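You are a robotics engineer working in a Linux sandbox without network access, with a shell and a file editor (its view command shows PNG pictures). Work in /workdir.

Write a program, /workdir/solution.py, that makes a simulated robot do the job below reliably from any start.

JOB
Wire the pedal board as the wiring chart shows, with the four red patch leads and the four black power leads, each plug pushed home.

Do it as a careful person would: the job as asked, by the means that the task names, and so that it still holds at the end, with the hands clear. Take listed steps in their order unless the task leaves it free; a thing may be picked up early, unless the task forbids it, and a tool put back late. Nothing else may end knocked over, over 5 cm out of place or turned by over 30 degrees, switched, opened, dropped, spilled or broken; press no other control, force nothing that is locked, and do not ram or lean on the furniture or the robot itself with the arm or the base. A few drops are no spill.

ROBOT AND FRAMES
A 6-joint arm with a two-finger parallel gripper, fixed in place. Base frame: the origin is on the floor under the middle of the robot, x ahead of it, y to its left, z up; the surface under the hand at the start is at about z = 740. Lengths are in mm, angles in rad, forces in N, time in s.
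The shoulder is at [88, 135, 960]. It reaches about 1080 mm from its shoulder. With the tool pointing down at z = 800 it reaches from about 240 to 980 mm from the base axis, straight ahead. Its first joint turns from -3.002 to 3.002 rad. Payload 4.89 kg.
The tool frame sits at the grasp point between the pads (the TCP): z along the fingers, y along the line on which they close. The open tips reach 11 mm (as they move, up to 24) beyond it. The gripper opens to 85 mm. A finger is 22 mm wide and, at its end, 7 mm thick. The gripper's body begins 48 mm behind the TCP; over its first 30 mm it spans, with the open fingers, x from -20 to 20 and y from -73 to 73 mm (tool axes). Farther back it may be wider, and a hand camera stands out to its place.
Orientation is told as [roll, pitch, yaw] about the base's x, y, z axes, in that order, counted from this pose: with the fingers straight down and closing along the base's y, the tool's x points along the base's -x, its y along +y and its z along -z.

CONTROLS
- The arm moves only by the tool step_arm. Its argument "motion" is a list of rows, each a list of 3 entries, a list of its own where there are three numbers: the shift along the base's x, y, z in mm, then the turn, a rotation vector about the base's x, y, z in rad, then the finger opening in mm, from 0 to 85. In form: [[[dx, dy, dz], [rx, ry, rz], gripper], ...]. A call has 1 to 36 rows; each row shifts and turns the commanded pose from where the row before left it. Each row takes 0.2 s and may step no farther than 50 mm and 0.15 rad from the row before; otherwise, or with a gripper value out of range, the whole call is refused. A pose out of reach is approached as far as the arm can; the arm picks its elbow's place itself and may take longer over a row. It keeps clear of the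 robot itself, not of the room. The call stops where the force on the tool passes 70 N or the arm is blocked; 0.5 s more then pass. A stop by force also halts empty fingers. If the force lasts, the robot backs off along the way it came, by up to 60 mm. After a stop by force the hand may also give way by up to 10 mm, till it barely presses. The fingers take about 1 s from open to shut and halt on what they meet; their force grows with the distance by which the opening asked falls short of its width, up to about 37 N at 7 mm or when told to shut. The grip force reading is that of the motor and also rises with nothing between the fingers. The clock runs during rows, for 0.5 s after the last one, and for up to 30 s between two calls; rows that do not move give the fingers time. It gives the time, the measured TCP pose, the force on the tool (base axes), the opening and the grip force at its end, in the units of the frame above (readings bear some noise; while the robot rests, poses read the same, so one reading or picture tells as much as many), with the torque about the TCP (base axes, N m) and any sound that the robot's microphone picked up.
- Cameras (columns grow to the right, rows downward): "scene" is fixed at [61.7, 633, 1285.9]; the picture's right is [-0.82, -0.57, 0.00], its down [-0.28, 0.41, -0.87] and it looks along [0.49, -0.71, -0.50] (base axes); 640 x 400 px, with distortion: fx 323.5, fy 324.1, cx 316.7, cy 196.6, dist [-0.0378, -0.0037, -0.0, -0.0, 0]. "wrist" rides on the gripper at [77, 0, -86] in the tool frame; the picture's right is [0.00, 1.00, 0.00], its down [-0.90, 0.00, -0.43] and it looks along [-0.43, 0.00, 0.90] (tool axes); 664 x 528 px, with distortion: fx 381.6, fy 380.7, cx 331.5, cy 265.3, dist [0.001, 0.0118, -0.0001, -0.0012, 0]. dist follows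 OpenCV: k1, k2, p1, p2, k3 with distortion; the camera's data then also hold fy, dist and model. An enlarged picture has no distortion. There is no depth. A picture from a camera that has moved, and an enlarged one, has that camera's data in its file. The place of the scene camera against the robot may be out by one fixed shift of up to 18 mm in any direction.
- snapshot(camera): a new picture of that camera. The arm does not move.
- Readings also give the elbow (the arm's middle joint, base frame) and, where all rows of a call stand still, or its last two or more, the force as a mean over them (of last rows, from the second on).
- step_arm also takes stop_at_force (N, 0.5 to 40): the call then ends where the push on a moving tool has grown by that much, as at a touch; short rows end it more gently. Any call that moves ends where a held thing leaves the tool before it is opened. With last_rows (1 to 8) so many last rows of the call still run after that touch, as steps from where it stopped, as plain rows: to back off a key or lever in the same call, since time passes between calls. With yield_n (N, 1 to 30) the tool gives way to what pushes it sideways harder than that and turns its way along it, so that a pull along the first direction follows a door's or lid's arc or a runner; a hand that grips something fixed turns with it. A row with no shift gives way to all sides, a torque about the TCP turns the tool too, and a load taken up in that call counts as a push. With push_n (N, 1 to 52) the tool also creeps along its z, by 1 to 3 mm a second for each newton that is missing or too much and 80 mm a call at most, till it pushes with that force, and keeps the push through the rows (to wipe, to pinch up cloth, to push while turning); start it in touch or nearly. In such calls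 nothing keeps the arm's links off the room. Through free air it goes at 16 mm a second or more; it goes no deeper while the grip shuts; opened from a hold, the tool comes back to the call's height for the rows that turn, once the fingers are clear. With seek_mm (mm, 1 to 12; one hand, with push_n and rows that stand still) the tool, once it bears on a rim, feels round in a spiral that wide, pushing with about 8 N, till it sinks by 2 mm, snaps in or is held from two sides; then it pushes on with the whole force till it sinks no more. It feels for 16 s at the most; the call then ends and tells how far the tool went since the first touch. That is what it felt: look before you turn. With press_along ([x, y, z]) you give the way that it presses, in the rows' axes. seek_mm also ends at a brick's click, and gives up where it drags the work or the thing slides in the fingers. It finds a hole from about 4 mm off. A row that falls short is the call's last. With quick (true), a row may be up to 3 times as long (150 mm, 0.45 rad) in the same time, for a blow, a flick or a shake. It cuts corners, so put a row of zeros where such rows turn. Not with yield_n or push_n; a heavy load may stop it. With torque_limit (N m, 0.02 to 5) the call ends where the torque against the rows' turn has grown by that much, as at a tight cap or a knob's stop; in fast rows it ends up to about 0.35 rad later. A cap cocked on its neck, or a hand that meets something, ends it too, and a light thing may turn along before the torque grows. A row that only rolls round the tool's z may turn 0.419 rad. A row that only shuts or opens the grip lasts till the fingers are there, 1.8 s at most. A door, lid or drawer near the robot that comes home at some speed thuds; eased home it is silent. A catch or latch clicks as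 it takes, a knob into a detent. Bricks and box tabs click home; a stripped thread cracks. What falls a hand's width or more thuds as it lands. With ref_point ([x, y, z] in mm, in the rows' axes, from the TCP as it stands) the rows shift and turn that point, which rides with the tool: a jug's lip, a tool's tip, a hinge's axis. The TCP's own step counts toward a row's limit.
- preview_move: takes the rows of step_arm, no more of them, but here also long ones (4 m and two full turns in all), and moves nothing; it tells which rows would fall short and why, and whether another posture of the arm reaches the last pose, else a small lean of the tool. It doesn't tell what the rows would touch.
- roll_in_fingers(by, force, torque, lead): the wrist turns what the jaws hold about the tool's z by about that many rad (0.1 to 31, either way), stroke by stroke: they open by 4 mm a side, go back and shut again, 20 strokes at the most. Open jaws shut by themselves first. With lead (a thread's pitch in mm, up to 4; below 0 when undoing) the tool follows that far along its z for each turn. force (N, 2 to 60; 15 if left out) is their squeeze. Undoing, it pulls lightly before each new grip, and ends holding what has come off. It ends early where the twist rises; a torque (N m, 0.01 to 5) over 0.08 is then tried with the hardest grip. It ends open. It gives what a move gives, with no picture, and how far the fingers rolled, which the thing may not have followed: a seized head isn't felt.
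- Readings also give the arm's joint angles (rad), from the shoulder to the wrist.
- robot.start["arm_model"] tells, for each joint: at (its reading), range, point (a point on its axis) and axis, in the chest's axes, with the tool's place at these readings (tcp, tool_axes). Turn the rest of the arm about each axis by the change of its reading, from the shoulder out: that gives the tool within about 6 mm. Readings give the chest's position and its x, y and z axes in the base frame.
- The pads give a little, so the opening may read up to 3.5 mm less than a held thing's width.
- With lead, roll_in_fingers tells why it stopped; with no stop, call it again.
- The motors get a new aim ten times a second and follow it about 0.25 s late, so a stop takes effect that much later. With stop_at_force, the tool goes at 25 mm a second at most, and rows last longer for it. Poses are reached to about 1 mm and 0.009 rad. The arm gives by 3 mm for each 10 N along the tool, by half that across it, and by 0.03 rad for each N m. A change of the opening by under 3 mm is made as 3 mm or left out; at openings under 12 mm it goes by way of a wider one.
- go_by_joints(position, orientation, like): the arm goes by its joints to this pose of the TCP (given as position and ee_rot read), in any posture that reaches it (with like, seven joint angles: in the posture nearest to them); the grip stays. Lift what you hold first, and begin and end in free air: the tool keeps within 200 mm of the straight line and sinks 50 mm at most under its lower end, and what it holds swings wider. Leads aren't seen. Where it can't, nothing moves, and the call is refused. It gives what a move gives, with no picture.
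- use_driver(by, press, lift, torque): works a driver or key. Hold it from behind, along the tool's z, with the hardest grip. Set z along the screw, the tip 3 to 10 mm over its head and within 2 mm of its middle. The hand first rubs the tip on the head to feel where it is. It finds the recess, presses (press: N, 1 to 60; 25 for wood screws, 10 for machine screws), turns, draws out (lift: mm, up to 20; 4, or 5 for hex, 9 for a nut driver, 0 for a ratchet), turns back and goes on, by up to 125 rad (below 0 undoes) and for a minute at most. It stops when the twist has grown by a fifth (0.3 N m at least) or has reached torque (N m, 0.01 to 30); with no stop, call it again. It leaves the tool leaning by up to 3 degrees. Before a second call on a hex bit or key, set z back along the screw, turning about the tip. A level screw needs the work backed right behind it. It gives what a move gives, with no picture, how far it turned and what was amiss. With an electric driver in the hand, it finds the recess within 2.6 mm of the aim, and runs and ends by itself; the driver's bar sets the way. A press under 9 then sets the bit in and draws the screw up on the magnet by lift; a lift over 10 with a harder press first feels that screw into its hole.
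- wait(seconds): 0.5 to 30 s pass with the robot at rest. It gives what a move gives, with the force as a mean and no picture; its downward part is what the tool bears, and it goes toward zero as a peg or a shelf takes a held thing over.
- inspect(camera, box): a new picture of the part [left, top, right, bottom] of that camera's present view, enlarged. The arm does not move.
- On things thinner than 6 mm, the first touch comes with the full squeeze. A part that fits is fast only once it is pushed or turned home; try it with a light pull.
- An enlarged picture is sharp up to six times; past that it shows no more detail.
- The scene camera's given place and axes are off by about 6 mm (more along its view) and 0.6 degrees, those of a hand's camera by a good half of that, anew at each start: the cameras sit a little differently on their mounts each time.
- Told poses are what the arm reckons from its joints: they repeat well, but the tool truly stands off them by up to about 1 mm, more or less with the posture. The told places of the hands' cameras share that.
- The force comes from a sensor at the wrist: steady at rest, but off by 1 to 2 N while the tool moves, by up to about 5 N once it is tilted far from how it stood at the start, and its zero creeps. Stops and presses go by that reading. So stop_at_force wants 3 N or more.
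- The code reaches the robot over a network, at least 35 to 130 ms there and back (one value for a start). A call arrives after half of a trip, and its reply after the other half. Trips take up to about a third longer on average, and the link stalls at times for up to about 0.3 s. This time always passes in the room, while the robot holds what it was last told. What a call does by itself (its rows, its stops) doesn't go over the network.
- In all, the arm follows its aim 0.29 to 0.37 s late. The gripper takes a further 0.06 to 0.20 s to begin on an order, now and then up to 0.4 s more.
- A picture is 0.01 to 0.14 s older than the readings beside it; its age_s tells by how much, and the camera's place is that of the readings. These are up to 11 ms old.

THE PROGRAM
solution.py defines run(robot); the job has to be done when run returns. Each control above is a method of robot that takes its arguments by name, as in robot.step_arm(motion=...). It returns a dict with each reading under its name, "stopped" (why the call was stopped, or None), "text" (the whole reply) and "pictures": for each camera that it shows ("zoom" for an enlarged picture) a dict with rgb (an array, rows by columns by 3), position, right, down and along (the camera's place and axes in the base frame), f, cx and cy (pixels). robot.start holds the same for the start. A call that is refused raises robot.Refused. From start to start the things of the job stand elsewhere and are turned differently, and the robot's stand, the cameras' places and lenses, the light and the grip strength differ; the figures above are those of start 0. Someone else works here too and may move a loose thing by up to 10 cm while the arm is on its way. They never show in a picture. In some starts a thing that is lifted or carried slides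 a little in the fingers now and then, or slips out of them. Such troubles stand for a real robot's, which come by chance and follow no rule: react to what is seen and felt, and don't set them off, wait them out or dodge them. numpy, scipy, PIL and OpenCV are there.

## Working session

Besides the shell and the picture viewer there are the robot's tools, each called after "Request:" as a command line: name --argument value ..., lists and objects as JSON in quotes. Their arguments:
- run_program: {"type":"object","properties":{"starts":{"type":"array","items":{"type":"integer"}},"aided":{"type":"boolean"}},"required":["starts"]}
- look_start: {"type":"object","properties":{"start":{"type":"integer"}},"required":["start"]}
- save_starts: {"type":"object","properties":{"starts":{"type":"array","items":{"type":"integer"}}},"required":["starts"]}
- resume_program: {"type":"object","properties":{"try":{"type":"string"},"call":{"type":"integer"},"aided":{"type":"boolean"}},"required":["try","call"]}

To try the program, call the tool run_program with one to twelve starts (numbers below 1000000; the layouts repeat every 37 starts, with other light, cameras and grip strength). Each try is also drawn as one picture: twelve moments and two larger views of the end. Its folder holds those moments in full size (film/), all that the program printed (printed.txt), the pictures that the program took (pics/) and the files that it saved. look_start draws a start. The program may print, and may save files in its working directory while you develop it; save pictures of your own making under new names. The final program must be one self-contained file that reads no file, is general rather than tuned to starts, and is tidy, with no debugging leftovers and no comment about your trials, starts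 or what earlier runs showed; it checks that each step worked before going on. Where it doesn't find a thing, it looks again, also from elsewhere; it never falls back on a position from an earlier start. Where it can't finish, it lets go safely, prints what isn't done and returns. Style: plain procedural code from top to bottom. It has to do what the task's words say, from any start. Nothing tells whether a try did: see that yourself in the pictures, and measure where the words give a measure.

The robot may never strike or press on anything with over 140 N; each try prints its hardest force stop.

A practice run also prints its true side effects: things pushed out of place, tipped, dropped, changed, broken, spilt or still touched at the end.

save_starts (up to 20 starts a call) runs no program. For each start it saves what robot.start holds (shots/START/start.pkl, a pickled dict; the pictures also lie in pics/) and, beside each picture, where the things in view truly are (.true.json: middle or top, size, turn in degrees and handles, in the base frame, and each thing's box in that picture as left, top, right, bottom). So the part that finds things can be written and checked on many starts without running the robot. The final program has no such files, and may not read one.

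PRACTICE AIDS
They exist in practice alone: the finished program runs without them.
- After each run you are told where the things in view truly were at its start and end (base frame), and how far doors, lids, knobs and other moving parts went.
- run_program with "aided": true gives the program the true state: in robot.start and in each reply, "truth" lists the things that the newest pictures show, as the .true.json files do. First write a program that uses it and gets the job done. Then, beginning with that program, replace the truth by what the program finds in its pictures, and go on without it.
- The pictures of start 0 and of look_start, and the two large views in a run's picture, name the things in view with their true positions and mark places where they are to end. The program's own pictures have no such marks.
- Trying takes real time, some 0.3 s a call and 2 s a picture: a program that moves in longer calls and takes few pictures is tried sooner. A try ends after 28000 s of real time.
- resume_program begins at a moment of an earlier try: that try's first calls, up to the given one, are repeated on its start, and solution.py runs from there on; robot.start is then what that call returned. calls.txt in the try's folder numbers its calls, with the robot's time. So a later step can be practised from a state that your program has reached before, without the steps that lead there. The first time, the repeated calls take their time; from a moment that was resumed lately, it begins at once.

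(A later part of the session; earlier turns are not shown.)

View /tmp/four.png

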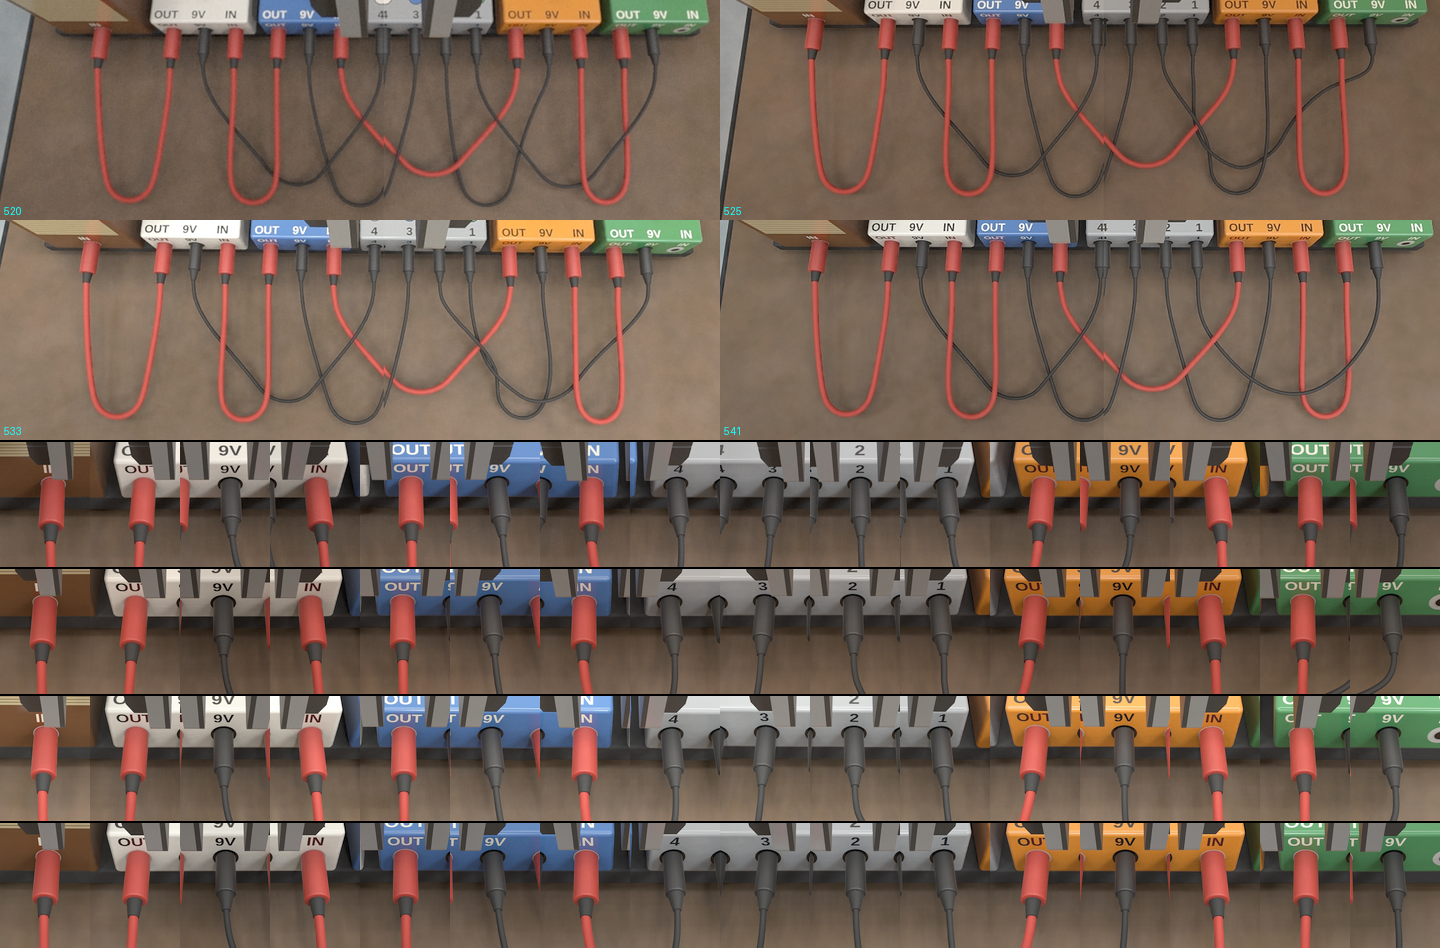

